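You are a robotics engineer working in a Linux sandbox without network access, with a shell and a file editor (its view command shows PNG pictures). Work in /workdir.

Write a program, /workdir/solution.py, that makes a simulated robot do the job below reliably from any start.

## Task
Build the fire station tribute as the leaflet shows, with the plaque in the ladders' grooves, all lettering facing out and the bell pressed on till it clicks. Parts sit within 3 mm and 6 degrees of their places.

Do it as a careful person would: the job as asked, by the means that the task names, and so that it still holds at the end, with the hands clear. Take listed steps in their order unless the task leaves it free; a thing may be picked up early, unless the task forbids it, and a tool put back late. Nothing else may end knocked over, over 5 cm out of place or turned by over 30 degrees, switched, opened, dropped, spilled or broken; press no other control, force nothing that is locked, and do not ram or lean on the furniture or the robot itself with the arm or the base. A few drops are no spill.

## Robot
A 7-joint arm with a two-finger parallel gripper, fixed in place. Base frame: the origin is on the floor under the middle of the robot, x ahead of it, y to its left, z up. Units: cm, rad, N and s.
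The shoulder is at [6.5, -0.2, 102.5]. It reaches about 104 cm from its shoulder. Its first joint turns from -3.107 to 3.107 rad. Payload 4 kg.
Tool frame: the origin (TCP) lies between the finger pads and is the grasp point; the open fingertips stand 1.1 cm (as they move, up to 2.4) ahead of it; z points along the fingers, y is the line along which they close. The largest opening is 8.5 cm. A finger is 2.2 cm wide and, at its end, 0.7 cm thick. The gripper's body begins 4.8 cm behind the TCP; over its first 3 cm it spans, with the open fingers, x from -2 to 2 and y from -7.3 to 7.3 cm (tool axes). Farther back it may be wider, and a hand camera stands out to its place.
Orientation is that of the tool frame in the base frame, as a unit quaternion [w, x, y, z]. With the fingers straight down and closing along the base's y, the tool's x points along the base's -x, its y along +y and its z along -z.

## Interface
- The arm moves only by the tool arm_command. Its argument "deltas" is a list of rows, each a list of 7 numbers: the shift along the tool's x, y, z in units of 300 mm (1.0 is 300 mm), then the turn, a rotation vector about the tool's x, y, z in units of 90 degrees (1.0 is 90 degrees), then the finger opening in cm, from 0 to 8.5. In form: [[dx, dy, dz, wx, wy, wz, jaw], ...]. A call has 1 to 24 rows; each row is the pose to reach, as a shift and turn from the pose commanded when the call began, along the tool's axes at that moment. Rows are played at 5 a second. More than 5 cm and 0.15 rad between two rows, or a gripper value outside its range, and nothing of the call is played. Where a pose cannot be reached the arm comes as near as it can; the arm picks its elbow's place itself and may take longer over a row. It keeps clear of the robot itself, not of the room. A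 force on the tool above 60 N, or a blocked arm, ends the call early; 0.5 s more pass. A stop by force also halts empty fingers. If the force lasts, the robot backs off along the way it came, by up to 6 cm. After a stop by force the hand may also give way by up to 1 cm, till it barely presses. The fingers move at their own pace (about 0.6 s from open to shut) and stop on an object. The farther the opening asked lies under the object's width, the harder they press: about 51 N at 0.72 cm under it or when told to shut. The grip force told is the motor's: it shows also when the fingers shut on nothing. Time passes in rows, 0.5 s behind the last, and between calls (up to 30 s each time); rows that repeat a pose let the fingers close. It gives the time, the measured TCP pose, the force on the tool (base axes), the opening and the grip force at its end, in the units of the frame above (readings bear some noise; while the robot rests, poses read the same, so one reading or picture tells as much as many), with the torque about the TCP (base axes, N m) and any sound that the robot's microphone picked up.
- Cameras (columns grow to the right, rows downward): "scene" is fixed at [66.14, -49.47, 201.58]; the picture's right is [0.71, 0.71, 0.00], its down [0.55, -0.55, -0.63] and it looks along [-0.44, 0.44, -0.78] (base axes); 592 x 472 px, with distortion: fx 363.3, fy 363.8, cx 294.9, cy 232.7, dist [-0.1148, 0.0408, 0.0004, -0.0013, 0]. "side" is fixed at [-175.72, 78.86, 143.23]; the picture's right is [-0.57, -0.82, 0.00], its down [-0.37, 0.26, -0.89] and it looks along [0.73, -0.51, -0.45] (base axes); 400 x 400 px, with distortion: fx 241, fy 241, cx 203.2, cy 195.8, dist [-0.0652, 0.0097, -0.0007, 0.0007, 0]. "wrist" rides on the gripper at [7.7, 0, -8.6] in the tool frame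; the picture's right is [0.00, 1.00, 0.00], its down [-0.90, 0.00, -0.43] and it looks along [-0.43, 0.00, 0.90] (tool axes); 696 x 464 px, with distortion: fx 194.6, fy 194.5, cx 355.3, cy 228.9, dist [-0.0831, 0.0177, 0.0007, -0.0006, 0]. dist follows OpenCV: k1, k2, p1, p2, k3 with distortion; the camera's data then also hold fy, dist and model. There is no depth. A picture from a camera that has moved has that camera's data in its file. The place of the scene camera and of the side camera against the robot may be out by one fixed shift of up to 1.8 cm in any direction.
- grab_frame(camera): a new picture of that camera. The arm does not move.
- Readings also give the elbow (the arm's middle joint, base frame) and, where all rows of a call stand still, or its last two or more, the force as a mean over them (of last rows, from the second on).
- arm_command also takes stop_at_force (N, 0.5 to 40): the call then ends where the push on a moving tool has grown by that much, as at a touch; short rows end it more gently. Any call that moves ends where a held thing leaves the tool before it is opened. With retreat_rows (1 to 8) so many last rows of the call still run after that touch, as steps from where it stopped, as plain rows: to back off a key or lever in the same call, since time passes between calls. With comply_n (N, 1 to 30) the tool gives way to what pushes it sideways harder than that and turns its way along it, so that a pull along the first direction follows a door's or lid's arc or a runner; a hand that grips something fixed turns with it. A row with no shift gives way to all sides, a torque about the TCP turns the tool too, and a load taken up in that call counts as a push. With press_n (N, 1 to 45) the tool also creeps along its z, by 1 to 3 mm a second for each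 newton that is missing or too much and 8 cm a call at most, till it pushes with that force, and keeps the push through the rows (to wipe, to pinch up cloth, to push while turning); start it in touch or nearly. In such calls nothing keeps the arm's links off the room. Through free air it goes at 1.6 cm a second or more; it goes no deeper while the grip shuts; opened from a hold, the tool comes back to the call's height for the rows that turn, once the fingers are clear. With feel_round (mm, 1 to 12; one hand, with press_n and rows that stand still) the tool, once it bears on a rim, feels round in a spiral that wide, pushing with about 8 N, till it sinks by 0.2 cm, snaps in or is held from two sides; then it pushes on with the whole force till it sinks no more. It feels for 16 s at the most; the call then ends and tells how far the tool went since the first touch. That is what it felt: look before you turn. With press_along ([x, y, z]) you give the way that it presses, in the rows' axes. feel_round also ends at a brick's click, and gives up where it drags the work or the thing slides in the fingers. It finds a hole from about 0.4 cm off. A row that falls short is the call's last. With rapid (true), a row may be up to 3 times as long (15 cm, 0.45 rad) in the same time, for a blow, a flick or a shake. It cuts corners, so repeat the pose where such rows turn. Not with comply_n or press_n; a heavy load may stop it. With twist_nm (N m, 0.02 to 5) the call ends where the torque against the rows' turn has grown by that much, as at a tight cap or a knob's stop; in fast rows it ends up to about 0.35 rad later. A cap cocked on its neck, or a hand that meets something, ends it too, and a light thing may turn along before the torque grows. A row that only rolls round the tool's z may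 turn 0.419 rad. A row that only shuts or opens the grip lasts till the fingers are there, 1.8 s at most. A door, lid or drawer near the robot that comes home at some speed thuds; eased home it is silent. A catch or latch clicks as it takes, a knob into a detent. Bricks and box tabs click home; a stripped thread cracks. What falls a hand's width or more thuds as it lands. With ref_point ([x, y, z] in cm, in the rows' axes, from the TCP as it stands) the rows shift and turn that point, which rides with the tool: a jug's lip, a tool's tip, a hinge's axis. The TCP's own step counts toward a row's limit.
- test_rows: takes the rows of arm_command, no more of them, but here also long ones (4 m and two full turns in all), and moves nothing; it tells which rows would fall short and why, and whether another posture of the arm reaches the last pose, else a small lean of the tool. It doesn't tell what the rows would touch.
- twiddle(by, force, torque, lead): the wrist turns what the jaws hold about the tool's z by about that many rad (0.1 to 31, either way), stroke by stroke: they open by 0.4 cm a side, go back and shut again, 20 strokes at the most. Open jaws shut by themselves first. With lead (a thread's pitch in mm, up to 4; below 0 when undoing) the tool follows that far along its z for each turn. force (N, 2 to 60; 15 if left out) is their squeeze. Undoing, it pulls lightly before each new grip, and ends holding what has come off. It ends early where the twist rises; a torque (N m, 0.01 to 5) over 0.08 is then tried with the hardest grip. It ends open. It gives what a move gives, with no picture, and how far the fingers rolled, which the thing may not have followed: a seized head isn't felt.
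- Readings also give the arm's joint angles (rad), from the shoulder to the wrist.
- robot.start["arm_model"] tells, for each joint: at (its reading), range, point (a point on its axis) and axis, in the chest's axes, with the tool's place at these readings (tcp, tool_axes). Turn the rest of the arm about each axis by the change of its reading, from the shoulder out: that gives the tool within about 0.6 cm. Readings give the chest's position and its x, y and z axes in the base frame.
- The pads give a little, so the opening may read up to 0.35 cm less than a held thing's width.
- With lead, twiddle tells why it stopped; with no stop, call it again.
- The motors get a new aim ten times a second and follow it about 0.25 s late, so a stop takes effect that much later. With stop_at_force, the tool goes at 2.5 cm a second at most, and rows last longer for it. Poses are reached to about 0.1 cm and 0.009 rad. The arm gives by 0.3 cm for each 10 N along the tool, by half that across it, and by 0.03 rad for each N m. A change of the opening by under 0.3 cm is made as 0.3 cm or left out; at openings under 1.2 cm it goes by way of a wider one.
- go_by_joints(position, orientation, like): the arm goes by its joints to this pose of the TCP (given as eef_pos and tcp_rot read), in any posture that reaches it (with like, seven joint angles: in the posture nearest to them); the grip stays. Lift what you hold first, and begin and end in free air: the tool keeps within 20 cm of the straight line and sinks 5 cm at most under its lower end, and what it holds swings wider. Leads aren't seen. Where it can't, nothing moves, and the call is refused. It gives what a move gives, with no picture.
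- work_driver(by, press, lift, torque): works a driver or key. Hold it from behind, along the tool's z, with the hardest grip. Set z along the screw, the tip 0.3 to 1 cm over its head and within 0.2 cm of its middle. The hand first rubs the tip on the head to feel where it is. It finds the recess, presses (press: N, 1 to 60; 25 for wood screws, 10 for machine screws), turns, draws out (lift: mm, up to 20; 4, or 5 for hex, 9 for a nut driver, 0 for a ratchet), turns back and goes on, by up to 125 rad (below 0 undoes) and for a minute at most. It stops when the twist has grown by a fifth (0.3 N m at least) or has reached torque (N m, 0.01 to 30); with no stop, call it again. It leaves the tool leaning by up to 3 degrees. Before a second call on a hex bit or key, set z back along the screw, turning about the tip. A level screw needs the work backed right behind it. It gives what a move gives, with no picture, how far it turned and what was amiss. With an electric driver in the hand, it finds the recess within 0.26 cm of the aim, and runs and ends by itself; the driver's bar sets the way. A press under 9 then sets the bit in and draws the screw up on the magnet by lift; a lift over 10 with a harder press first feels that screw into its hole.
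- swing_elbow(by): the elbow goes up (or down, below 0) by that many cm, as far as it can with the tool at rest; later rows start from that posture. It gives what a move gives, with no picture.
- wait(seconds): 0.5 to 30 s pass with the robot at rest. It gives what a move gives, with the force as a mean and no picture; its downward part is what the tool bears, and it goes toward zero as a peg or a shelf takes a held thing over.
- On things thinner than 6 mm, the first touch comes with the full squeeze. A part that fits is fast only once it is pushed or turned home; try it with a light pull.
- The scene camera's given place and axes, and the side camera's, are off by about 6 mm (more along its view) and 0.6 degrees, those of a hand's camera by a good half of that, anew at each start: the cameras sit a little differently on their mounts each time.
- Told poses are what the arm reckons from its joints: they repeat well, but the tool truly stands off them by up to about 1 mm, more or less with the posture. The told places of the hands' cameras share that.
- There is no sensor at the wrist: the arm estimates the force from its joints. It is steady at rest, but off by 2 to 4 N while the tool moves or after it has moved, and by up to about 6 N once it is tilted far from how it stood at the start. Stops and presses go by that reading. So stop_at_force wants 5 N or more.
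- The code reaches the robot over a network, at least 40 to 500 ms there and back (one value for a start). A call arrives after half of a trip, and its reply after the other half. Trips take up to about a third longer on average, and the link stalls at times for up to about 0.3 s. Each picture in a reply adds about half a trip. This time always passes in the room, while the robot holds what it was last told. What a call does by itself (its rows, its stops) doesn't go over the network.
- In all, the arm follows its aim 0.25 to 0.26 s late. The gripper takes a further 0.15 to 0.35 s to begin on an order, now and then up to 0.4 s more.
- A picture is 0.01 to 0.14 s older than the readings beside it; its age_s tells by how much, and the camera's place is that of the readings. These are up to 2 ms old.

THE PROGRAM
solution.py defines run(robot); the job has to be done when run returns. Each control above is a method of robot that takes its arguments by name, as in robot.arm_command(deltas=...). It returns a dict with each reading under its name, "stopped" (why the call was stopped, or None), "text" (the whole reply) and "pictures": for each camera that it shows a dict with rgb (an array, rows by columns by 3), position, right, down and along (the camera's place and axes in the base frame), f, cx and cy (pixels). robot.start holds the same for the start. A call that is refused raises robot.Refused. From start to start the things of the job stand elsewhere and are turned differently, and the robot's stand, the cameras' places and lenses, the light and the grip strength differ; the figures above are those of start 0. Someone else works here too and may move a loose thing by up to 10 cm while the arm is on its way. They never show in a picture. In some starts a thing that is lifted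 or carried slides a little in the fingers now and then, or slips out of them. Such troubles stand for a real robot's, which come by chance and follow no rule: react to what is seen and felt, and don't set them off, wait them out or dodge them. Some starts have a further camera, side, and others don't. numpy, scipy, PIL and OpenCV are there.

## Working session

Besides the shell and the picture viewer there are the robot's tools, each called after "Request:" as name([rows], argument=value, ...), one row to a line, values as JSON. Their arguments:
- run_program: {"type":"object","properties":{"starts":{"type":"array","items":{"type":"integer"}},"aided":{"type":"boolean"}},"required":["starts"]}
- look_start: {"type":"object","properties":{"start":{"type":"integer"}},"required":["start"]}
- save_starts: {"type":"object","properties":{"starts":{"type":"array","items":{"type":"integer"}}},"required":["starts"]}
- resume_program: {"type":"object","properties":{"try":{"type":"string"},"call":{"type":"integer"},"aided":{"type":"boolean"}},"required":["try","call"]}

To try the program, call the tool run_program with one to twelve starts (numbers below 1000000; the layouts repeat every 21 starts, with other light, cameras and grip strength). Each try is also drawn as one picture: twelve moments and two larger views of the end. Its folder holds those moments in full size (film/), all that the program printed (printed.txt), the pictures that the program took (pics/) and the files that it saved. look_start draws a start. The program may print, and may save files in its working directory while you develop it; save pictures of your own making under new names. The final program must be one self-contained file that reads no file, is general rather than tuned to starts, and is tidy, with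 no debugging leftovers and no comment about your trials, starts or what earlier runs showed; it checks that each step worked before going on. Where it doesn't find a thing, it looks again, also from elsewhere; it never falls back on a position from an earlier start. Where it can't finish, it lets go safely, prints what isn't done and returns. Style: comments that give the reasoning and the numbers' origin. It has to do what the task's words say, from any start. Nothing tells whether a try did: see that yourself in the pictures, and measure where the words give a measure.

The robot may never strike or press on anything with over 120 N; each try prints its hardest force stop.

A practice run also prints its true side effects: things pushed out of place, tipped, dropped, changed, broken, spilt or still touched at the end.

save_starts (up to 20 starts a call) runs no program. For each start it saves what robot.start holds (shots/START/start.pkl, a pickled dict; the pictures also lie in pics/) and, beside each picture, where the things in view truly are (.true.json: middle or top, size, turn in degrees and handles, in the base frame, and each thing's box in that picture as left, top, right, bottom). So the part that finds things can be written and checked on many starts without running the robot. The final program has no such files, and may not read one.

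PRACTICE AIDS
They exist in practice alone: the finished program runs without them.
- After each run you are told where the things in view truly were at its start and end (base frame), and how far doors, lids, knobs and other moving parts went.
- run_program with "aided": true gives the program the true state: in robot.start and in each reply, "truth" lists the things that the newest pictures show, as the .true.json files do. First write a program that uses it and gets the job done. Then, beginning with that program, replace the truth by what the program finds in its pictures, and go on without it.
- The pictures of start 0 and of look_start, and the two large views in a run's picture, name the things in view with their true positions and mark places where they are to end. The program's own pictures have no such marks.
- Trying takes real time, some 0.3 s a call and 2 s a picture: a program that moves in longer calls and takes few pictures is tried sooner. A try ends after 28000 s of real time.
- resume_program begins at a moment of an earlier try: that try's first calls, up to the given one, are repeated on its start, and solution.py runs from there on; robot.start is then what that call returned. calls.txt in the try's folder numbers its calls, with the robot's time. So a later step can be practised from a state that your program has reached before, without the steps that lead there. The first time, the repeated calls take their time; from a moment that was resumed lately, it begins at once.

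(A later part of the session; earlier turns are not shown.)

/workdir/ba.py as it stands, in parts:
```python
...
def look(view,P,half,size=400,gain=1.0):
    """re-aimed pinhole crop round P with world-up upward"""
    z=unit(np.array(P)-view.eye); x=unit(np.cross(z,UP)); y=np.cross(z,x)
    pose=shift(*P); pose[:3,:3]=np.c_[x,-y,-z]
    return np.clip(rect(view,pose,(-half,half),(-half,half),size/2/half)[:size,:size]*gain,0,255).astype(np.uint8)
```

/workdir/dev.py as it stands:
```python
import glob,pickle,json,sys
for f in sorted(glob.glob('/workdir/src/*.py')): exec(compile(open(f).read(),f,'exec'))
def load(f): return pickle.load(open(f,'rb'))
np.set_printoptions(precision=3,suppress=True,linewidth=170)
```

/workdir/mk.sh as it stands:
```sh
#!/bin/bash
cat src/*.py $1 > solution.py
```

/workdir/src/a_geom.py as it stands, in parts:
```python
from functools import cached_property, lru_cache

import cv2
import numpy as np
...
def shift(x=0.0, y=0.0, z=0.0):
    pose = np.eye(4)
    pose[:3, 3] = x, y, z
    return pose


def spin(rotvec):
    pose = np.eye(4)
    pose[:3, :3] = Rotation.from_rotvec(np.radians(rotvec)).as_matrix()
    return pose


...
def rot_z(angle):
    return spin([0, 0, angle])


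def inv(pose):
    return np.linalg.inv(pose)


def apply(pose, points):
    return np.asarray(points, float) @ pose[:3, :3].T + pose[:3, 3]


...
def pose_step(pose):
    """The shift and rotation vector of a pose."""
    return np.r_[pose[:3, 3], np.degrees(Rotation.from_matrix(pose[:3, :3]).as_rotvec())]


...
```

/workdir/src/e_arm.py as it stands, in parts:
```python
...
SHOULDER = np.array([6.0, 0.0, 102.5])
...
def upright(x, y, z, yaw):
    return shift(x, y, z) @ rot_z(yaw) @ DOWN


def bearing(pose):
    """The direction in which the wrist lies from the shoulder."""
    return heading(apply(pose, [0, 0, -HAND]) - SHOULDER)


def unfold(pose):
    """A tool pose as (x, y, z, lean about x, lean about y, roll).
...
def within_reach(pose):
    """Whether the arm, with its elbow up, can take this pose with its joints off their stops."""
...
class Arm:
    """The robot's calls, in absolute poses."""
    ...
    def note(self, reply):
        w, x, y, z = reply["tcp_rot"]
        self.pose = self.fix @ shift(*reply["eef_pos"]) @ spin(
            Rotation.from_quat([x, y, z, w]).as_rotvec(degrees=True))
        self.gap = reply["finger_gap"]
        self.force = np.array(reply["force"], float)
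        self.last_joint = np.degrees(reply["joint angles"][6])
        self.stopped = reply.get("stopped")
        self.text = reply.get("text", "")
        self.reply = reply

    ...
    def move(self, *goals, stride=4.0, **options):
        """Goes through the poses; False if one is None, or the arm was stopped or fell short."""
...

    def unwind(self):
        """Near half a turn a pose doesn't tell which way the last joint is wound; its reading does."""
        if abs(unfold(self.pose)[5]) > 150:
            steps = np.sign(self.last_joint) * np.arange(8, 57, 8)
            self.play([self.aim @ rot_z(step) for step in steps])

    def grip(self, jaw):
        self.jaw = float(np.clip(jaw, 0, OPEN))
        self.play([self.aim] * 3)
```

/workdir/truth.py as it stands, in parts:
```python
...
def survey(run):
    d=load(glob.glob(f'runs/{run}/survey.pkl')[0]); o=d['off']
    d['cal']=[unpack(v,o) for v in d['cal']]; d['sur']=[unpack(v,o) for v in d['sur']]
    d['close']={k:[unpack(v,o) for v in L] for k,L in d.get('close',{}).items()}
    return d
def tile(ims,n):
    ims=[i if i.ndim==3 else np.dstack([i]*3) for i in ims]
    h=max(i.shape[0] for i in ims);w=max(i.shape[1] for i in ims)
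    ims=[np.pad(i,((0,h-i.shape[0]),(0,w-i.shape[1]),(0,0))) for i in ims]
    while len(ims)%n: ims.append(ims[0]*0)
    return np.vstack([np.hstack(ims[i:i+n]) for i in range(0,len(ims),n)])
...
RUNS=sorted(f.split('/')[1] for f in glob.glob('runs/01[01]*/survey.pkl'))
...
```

View /workdir/pics/tmp.png

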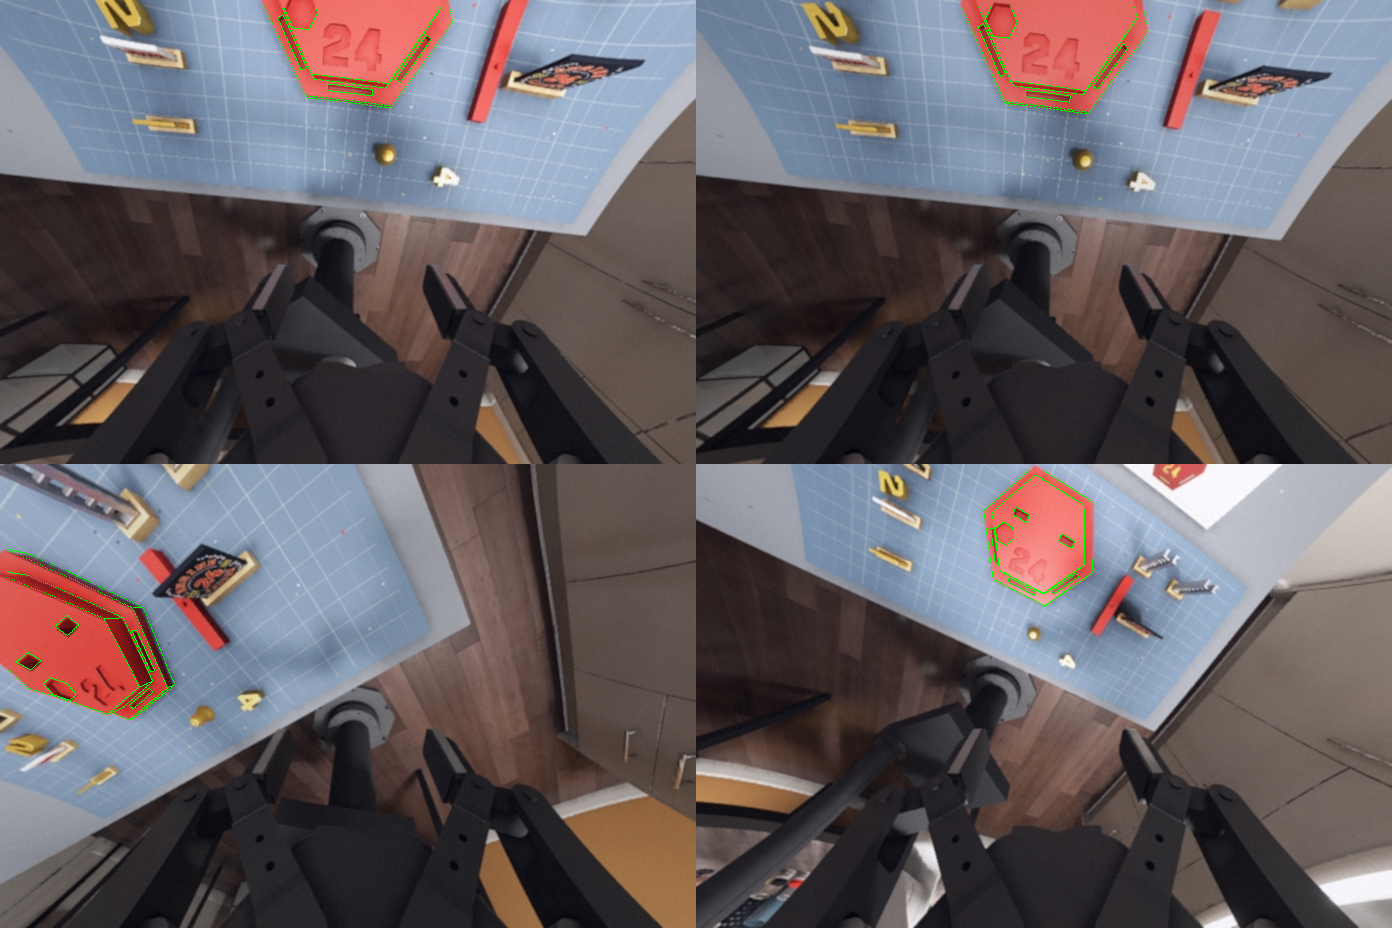

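```bash
cd /workdir; python - <<'E'
from truth import *
for r in RUNS:
    d=survey(r); B=d['base']; tb=[t for t in d['truth'] if 'hexagon base' in t['name']][0]
    print(r,(pose_step(B)-[*tb['centre'][:2],74.9,0,0,-45]).round(2),pose_step(d['fix']).round(2))
d=survey(RUNS[1]); B=d['base']
for v in d['cal']+d['sur']: print(unfold(v.tool).round(1),apply(inv(B),v.eye).round(1),within_reach(v.tool))
E
ls runs/011_start10; cut -c1-200 runs/011_start10/calls.txt | head -60; cat runs/011_start10/printed.txt
```

```text
010_start2 [ 0.05 -0.02 -0.14 -0.    0.   -0.05] [-0.04  0.22 -0.14  0.1  -0.05 -0.13]
011_start10 [-0.24 -0.09 -0.1  -0.   -0.    0.28] [-0.18 -0.34  0.12 -0.11  0.09  0.  ]
011_start13 [ 0.05  0.03 -0.01  0.   -0.    0.16] [ 0.12 -0.08  0.04 -0.01  0.04  0.11]
011_start15 [-0.1   0.02 -0.05 -0.01 -0.01  0.09] [-0.12 -0.05  0.05 -0.05 -0.01 -0.03]
011_start17 [ 0.05 -0.1  -0.05  0.    0.02 -0.06] [-0.07 -0.12  0.01 -0.    0.07  0.04]
011_start24 [ 0.04 -0.03 -0.06  0.01  0.01  0.05] [ 0.21  0.05 -0.13  0.09 -0.07  0.07]
011_start39 [ 0.01 -0.06 -0.07  0.    0.    0.26] [-0.01 -0.1  -0.01 -0.    0.03  0.01]
011_start5 [-0.02  0.12 -0.03  0.01 -0.    0.07] [ 0.05  0.06 -0.02 -0.01 -0.04 -0.02]
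[ 45.4  28.7 105.3   0.3  -0.1  35.8] [ 6.3 -8.  39.2] True
[ 45.6  28.8 105.1   0.6  -0.2  33.8] [ 6.6 -7.7 39.1] True
[ 45.6  28.9 105.    1.   -0.5  33. ] [ 6.7 -7.6 39. ] True
[ 45.8  29.5 103.9   1.4  -0.7  31.6] [ 6.5 -7.1 38.1] True
[ 45.8  29.5 103.9   1.5  -0.7  31.7] [ 6.5 -7.1 38. ] True
[ 46.   29.6 103.8   1.9  -0.9  32.9] [ 6.5 -7.  37.9] True
[35.9 29.6 92.9  0.7 -0.4  6.9] [  1.4 -13.3  26.9] True
[35.8 29.7 92.9  0.7 -0.4  6.7] [  1.3 -13.3  26.9] True
[35.8 29.8 93.   0.9 -0.5  7. ] [  1.2 -13.2  27. ] True
[35.9 29.8 93.   0.9 -0.5  7.1] [  1.3 -13.1  27. ] True
[36.  30.  93.1  1.4 -0.7  7.1] [  1.3 -13.   27.2] True
[36.8 30.2 93.   1.4 -0.7  6.7] [  1.8 -12.3  27.1] True
[61.5 25.  90.4  0.9 -0.5  1.4] [26.3  1.1 24.4] True
[54.4 12.1 89.8 -0.2 -0.  -0.2] [ 31.7 -13.5  23.7] True
[42.2 20.4 89.9 -0.4  0.2  0.3] [ 15.2 -15.3  23.7] True
calls.txt
film
film.png
pics
printed.txt
solution.py
survey.pkl
1 2.0 s arm_command
2 5.4 s arm_command
3 5.6 s grab_frame
4 6.6 s arm_command
5 6.8 s grab_frame
6 7.9 s arm_command
7 8.1 s grab_frame
8 9.7 s arm_command
9 9.9 s grab_frame
10 10.9 s arm_command
11 11.2 s grab_frame
12 12.7 s arm_command
13 12.9 s grab_frame
14 14.4 s arm_command
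15 14.6 s grab_frame
16 16.1 s arm_command
17 17.9 s arm_command
18 18.1 s grab_frame
19 19.2 s arm_command
20 19.4 s grab_frame
21 20.4 s arm_command
22 20.6 s grab_frame
23 21.6 s arm_command
24 21.8 s grab_frame
25 22.8 s arm_command
26 23.0 s grab_frame
27 24.0 s arm_command
28 24.2 s grab_frame
29 26.8 s arm_command
30 27.0 s grab_frame
31 29.1 s arm_command
32 29.2 s grab_frame
33 31.2 s arm_command
34 31.4 s grab_frame
35 33.0 s arm_command
36 33.1 s grab_frame
37 34.2 s arm_command
38 34.4 s grab_frame
39 35.4 s arm_command
40 35.6 s grab_frame
41 37.4 s arm_command
42 37.6 s grab_frame
43 39.0 s arm_command
44 39.2 s grab_frame
45 41.4 s arm_command
46 41.6 s grab_frame
47 43.3 s arm_command
48 43.5 s grab_frame
49 44.5 s arm_command
50 44.8 s grab_frame
51 45.9 s arm_command
52 46.1 s grab_frame
cal [-0.21  0.04 -0.08  0.6  -0.09 -0.25] [ 48.76  46.11  74.8   -0.    -0.   -44.72] 0.64
```

View /workdir/runs/011_start10/film.png

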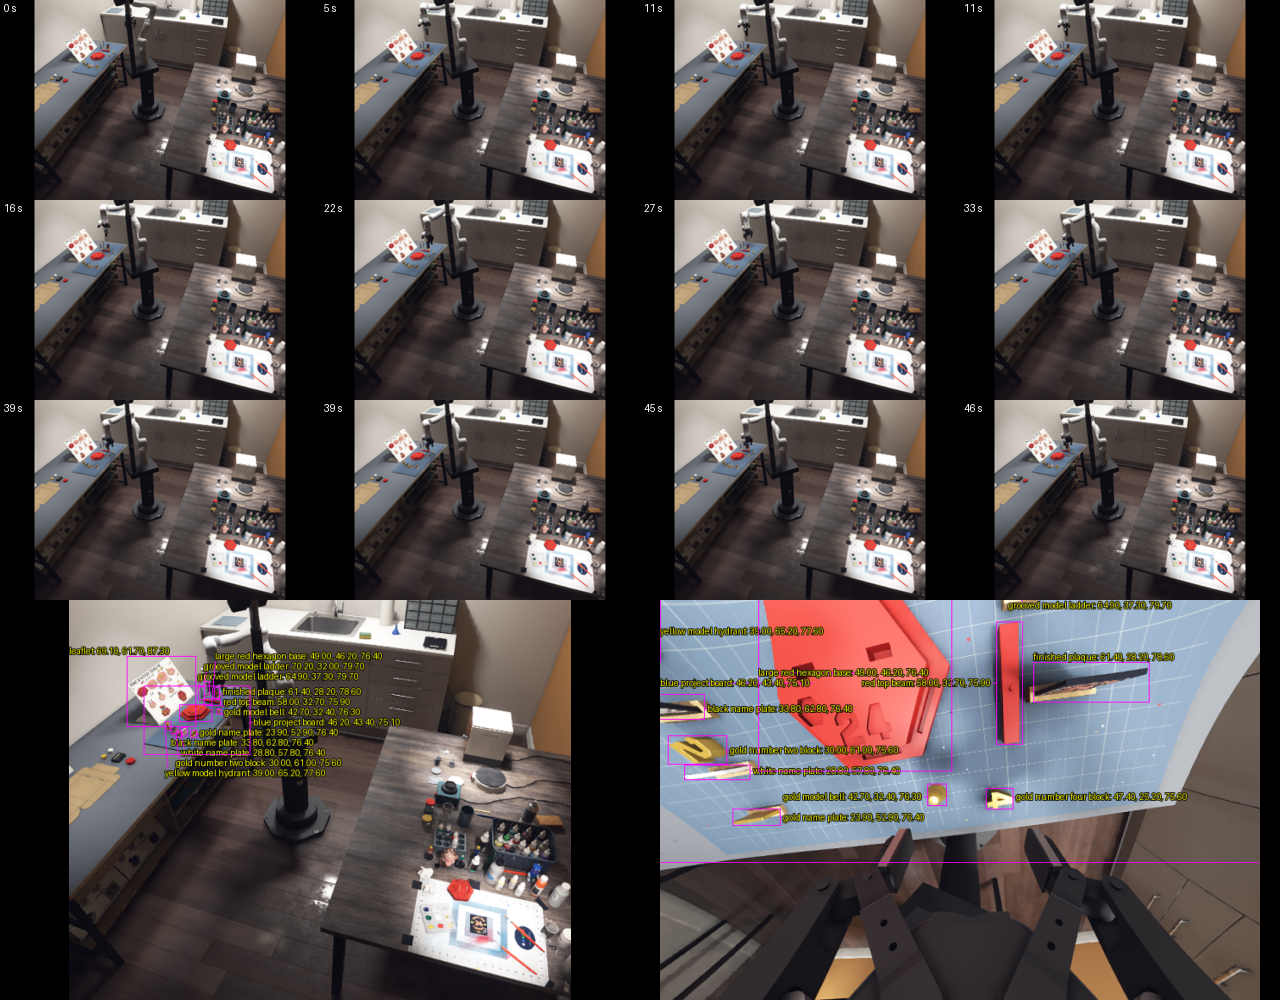

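```bash
cd /workdir; python - <<'E'
from dev import *
for s in range(20):
    d=load(f'shots/{s}/start.pkl')
    w,x,y,z=d['tcp_rot']; P=shift(*d['eef_pos'])@spin(Rotation.from_quat([x,y,z,w]).as_rotvec(degrees=True))
    print(s,unfold(P).round(1),np.degrees(d['joint angles']).round(0),d['elbow'])
print(d['arm_model'])
E
```

```text
0 [ 21.3  38.7 109.5   0.   -0.  111.5] [ 68.  14.  -1.  81.   0.  85. 111.] [10.39, 9.3, 143.31]
1 [  46.    -1.3  102.2    0.     0.  -178.3] [124. -43.  86.  96.  43.  88. 138.] [22.91, -22.69, 133.6]
2 [ 40.7  21.5 109.4   0.1   0.1 148.4] [  7.  16. -33.  82.   8.  85. 140.] [17.2, 0.79, 143.0]
3 [  8.6  46.6 104.4   0.   -0.   93.2] [89. 22.  3. 79. -1. 79. 94.] [6.89, 15.8, 141.5]
4 [ 41.6  19.6 104.9  -0.   -0.  151.1] [  2.  17. -36.  89.  10.  77. 141.] [18.31, -0.31, 142.7]
5 [ 24.7  38.8 108.4   0.   -0.  115.7] [ 63.  16.  -2.  80.   1.  83. 115.] [11.9, 10.3, 142.9]
6 [  53.6   -9.2  101.3   -0.1   -0.1 -169. ] [  14.   29.   41.   81.  -19.   77. -152.] [26.11, 4.4, 139.19]
7 [  45.2   -8.5  109.     0.    -0.  -167.7] [   2.   12.   18.   85.   -4.   83. -164.] [14.99, -0.31, 143.59]
8 [ 31.6  33.4 109.6   0.   -0.  127.4] [ 58.  15.   7.  80.  -2.  85. 129.] [12.22, 8.8, 143.2]
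9 [  46.    -2.1  107.1   -0.    -0.1 -177.1] [124. -43.  80.  89.  43.  97. 139.] [22.7, -22.89, 133.6]
10 [  46.    -1.5  105.3   -0.    -0.1 -178. ] [125. -44.  81.  92.  44.  95. 137.] [23.3, -23.11, 133.08]
11 [ 12.4  35.5 108.5   0.   -0.  100.3] [ 79.   7.  -0.  92.   0.  81. 100.] [7.51, 4.81, 144.3]
12 [ 25.1  38.5  99.7   0.   -0.  116.4] [ 62.  19.  -2.  92.   1.  68. 116.] [12.9, 11.9, 142.18]
13 [ 54.3   1.5 100.1   0.   -0.  178.2] [-28.  35. -52.  80.  28.  78. 155.] [26.6, -11.89, 137.19]
14 [ 45.7   9.6 104.7   0.   -0.  166.4] [-28.  25. -61.  88.  22.  80. 145.] [20.6, -8.7, 141.0]
15 [ 10.8  44.7 101.3   0.2  -0.2  95.9] [85. 21.  1. 87. -0. 72. 96.] [8.0, 14.81, 141.8]
16 [ 43.9  13.8 101.   -0.    0.  160.1] [-12.  20. -43.  95.  14.  71. 146.] [19.7, -3.59, 142.11]
17 [ 30.5  32.4 108.4   0.   -0.  127.1] [ 54.  13.   1.  85.  -0.  82. 128.] [12.12, 7.29, 143.5]
18 [ 30.2  38.7 100.7   0.1  -0.  122. ] [ 56.  22.  -2.  86.   1.  72. 122.] [15.1, 12.89, 141.51]
19 [ 18.4  42.2 108.2  -0.   -0.  106.2] [ 75.  17.   2.  79.  -1.  84. 107.] [9.9, 12.08, 142.57]
{'at': [1.30411, 0.30508, 0.03072, 1.37567, -0.0096, 1.46102, 1.86663], 'range': [[-3.05433, 3.05433], [-2.19911, 2.19911], [-3.05433, 3.05433], [0.03491, 2.53073], [-3.05433, 3.05433], [-2.04204, 2.04204], [-3.05433, 3.05433]], 'point': [[6.0, 0.0, -12.84], [6.52, -0.14, 0.0], [8.8, 5.79, 20.07], [9.86, 12.07, 40.13], [15.31, 32.06, 37.83], [18.38, 42.14, 36.67], [18.35, 42.14, 19.93]], 'axis': [[0.0, 0.0, 1.0], [-0.9646, 0.2636, 0.0], [-0.0792, -0.2898, -0.9538], [-0.9564, 0.2918, -0.0092], [-0.291, -0.9504, 0.1097], [-0.9562, 0.2928, 0.0003], [0.0003, 0.0, 1.0]], 'slides': [False, False, False, False, False, False, False], 'tcp': [18.35, 42.14, 5.72], 'tool_axes': [[-1.0, 0.0012, 0.0003], [0.0012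, 1.0, 0.0], [-0.0003, 0.0, -1.0]]}
```

```bash
cd /workdir; python - <<'E'
s=open('src/e_arm.py').read()
a=s.index('    def unwind(self):'); b=s.index('    def grip(self, jaw):')
s=s[:a]+'''    def square_up(self, height):
        """Takes the plain posture, elbow up and wrist unwound, that within_reach is made for."""
        self.move(shift(z=max(0, height - self.aim[2, 3])) @ self.aim)
        facing = bearing(self.pose)
        for radius, turn, rise in product((45, 38, 52), (0, 25, -25), (0, 8)):
            spot = apply(rot_z(facing + turn), [radius, 0, 0]) + SHOULDER
            goal = upright(*spot[:2], height + rise, facing + turn)
            try:
                self.note(self.robot.go_by_joints(
                    position=goal[:3, 3].tolist(),
                    orientation=np.roll(Rotation.from_matrix(goal[:3, :3]).as_quat(), 1).tolist(),
                    like=np.radians([facing + turn, 15, 0, 85, 0, 80, 0]).tolist()))
            except self.robot.Refused:
                continue
            self.aim = self.pose
            if np.abs(self.joints[[2, 4]]).max() < 45:
                return True
        return False

'''+s[b:]
s=s.replace('''self.last_joint = np.degrees(reply["joint angles"][6])''','''self.joints = np.degrees(reply["joint angles"])''')
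open('src/e_arm.py','w').write(s)
s=open('src/a_geom.py').read()
s=s.replace('from functools import cached_property, lru_cache\n','from functools import cached_property, lru_cache\nfrom itertools import product\n')
open('src/a_geom.py','w').write(s)
E
cat > exp4.py <<'E'


def run(robot):
    np.set_printoptions(precision=1,suppress=True,linewidth=170)
    arm=Arm(robot)
    print(arm.square_up(110),arm.joints,unfold(arm.pose),arm.reply['t'],arm.text[:200])
E
./mk.sh exp4.py
```

```text
(no output)
```

Request:
run_program(starts=[10,1,6])

```text
start 10: the program ran to its end; ended at 9 s after 2 calls; force stops 0; side effects: none; picture: runs/012_start10/film.png
truly, at the start (base frame, cm): black name plate middle [33.8, 62.8, 76.4], turned -45.0 degrees; gold name plate middle [23.9, 52.9, 76.4], turned -45.0 degrees; white name plate middle [28.8, 57.8, 76.4], turned -45.0 degrees; gold number two block middle [30.0, 61.0, 75.6], turned -122.0 degrees; gold number four block middle [47.4, 25.2, 75.6], turned -134.0 degrees; grooved model ladder middle [64.9, 37.3, 79.7], turned -45.0 degrees; grooved model ladder middle [70.2, 32.0, 79.7], turned -45.0 degrees; finished plaque middle [61.4, 28.2, 78.6], turned -45.0 degrees; red top beam middle [58.0, 32.7, 75.9], turned -137.0 degrees; yellow model hydrant middle [39.0, 65.2, 77.6], turned -60.0 degrees; gold model bell middle [42.7, 32.4, 76.3], turned -47.0 degrees
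truly, at the end (base frame, cm): black name plate middle [33.8, 62.8, 76.4], turned -45.0 degrees; gold name plate middle [23.9, 52.9, 76.4], turned -45.0 degrees; white name plate middle [28.8, 57.8, 76.4], turned -45.0 degrees; gold number two block middle [30.0, 61.0, 75.6], turned -122.0 degrees; gold number four block middle [47.4, 25.2, 75.6], turned -134.0 degrees; grooved model ladder middle [64.9, 37.3, 79.7], turned -45.0 degrees; grooved model ladder middle [70.2, 32.0, 79.7], turned -45.0 degrees; finished plaque middle [61.4, 28.2, 78.6], turned -45.0 degrees; red top beam middle [58.0, 32.7, 75.9], turned -137.0 degrees; yellow model hydrant middle [39.0, 65.2, 77.6], turned -60.0 degrees; gold model bell middle [42.7, 32.4, 76.3], turned -47.0 degrees
True [ 5.7 18.7 11.8 74.1 -3.7 87.5  3.7] [ 50.9  -1.6 110.   -0.1  -0.1   0.1] 9.2 t: 9.2
eef_pos: [50.94, -1.63, 109.98]
tcp_rot: [0.001, 1.0, -0.017, 0.001]
force: [-0.3, 1.9, 2.1]
moment: [-0.4, -0.02, 0.09]
finger_gap: 8.52
finger_force: 0.0
joint angles: [0.099, 0.326, 0.206, 1

start 1: the program ran to its end; ended at 10 s after 2 calls; force stops 0; side effects: none; picture: runs/012_start1/film.png
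truly, at the start (base frame, cm): black name plate middle [30.3, 59.3, 76.4], turned -45.0 degrees; gold name plate middle [20.4, 49.4, 76.4], turned -45.0 degrees; white name plate middle [25.3, 54.3, 76.4], turned -45.0 degrees; gold number two block middle [21.1, 38.5, 75.6], turned -108.0 degrees; gold number four block middle [56.6, 16.0, 75.6], turned 31.0 degrees; grooved model ladder middle [61.4, 33.8, 79.7], turned -45.0 degrees; grooved model ladder middle [66.7, 28.5, 79.7], turned -45.0 degrees; finished plaque middle [57.8, 24.6, 78.6], turned -45.0 degrees; red top beam middle [38.6, 21.5, 75.9], turned 118.0 degrees; yellow model hydrant middle [27.9, 67.4, 77.6], turned -115.0 degrees; gold model bell middle [68.6, 24.0, 76.3], turned 28.0 degrees
truly, at the end (base frame, cm): black name plate middle [30.3, 59.3, 76.4], turned -45.0 degrees; gold name plate middle [20.4, 49.4, 76.4], turned -45.0 degrees; white name plate middle [25.3, 54.3, 76.4], turned -45.0 degrees; gold number two block middle [21.1, 38.5, 75.6], turned -108.0 degrees; gold number four block middle [56.6, 16.0, 75.6], turned 31.0 degrees; grooved model ladder middle [61.4, 33.8, 79.7], turned -45.0 degrees; grooved model ladder middle [66.7, 28.5, 79.7], turned -45.0 degrees; finished plaque middle [57.8, 24.6, 78.6], turned -45.0 degrees; red top beam middle [38.6, 21.5, 75.9], turned 118.0 degrees; yellow model hydrant middle [27.9, 67.4, 77.6], turned -115.0 degrees; gold model bell middle [68.6, 24.0, 76.3], turned 28.0 degrees
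True [ 5.7 18.8 11.7 73.8 -3.7 87.8  3.4] [ 51.   -1.5 110.    0.    0.1   0. ] 9.5 t: 9.5
eef_pos: [50.97, -1.54, 110.01]
tcp_rot: [0.0, 1.0, -0.017, -0.001]
force: [-1.1, -0.4, 1.4]
moment: [0.04, -0.26, 0.04]
finger_gap: 8.51
finger_force: 0.0
joint angles: [0.099, 0.328, 0.204, 1

start 6: the program ran to its end; ended at 11 s after 2 calls; force stops 0; side effects: none; picture: runs/012_start6/film.png
truly, at the start (base frame, cm): black name plate middle [30.3, 52.2, 76.4], turned -45.0 degrees; gold name plate middle [20.4, 42.3, 76.4], turned -45.0 degrees; white name plate middle [25.3, 47.2, 76.4], turned -45.0 degrees; gold number two block middle [19.2, 54.1, 75.6], turned -128.0 degrees; gold number four block middle [32.9, 45.2, 75.6], turned -144.0 degrees; grooved model ladder middle [61.4, 26.7, 79.7], turned -45.0 degrees; grooved model ladder middle [66.7, 21.4, 79.7], turned -45.0 degrees; finished plaque middle [57.8, 17.5, 78.6], turned -45.0 degrees; red top beam middle [52.4, 9.3, 75.9], turned -105.0 degrees; yellow model hydrant middle [15.8, 48.6, 77.6], turned -177.0 degrees; gold model bell middle [62.4, 11.2, 76.3], turned 57.0 degrees
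truly, at the end (base frame, cm): black name plate middle [30.3, 52.2, 76.4], turned -45.0 degrees; gold name plate middle [20.4, 42.3, 76.4], turned -45.0 degrees; white name plate middle [25.3, 47.2, 76.4], turned -45.0 degrees; gold number two block middle [19.2, 54.1, 75.6], turned -128.0 degrees; gold number four block middle [32.9, 45.2, 75.6], turned -144.0 degrees; grooved model ladder middle [61.4, 26.7, 79.7], turned -45.0 degrees; grooved model ladder middle [66.7, 21.4, 79.7], turned -45.0 degrees; finished plaque middle [57.8, 17.5, 78.6], turned -45.0 degrees; red top beam middle [52.4, 9.3, 75.9], turned -105.0 degrees; yellow model hydrant middle [15.8, 48.6, 77.6], turned -177.0 degrees; gold model bell middle [62.4, 11.2, 76.3], turned 57.0 degrees
True [-4.6 18.9  9.7 73.7 -3.2 87.8  2.9] [ 50.3  -8.5 110.    0.1   0.1  -0.1] 10.6 t: 10.6
eef_pos: [50.26, -8.51, 110.0]
tcp_rot: [-0.001, 0.995, -0.096, -0.001]
force: [0.6, -0.6, -0.4]
moment: [0.21, 0.09, 0.07]
finger_gap: 8.53
finger_force: 0.1
joint angles: [-0.08, 0.33, 0.169
```

```bash
cd /workdir; ls runs/011_start10/pics | head -8; ls runs/011_start10/pics | wc -l; du -sh runs/011_start10 runs; df -h . | tail -1; python - <<'E'
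from ba import *
from truth import survey,RUNS,true_things
ims=[]
for r in RUNS[2:5]:
    d=survey(r); B=d['base']
    for P,k in (((-22.5,1,1.8),2),((-22.5,-6,1.8),2),((-22.5,-13,1.8),4),((21.5,-4,4),7),((21.5,-4,4),5),((17.5,5,5),7)):
        ims.append(look(d['sur'][k],apply(B,P),3.5 if P[2]<3 else 5.5,260))
cv2.imwrite('pics/tmp.png',tile(ims,6))
E
```

```text
000_scene.json
000_scene.png
000_side.json
000_side.png
000_wrist.json
000_wrist.png
004_wrist.json
004_wrist.png
56
39M	runs/011_start10
707M	runs
/dev/vda        252G  2.2G   79G   3% /
```

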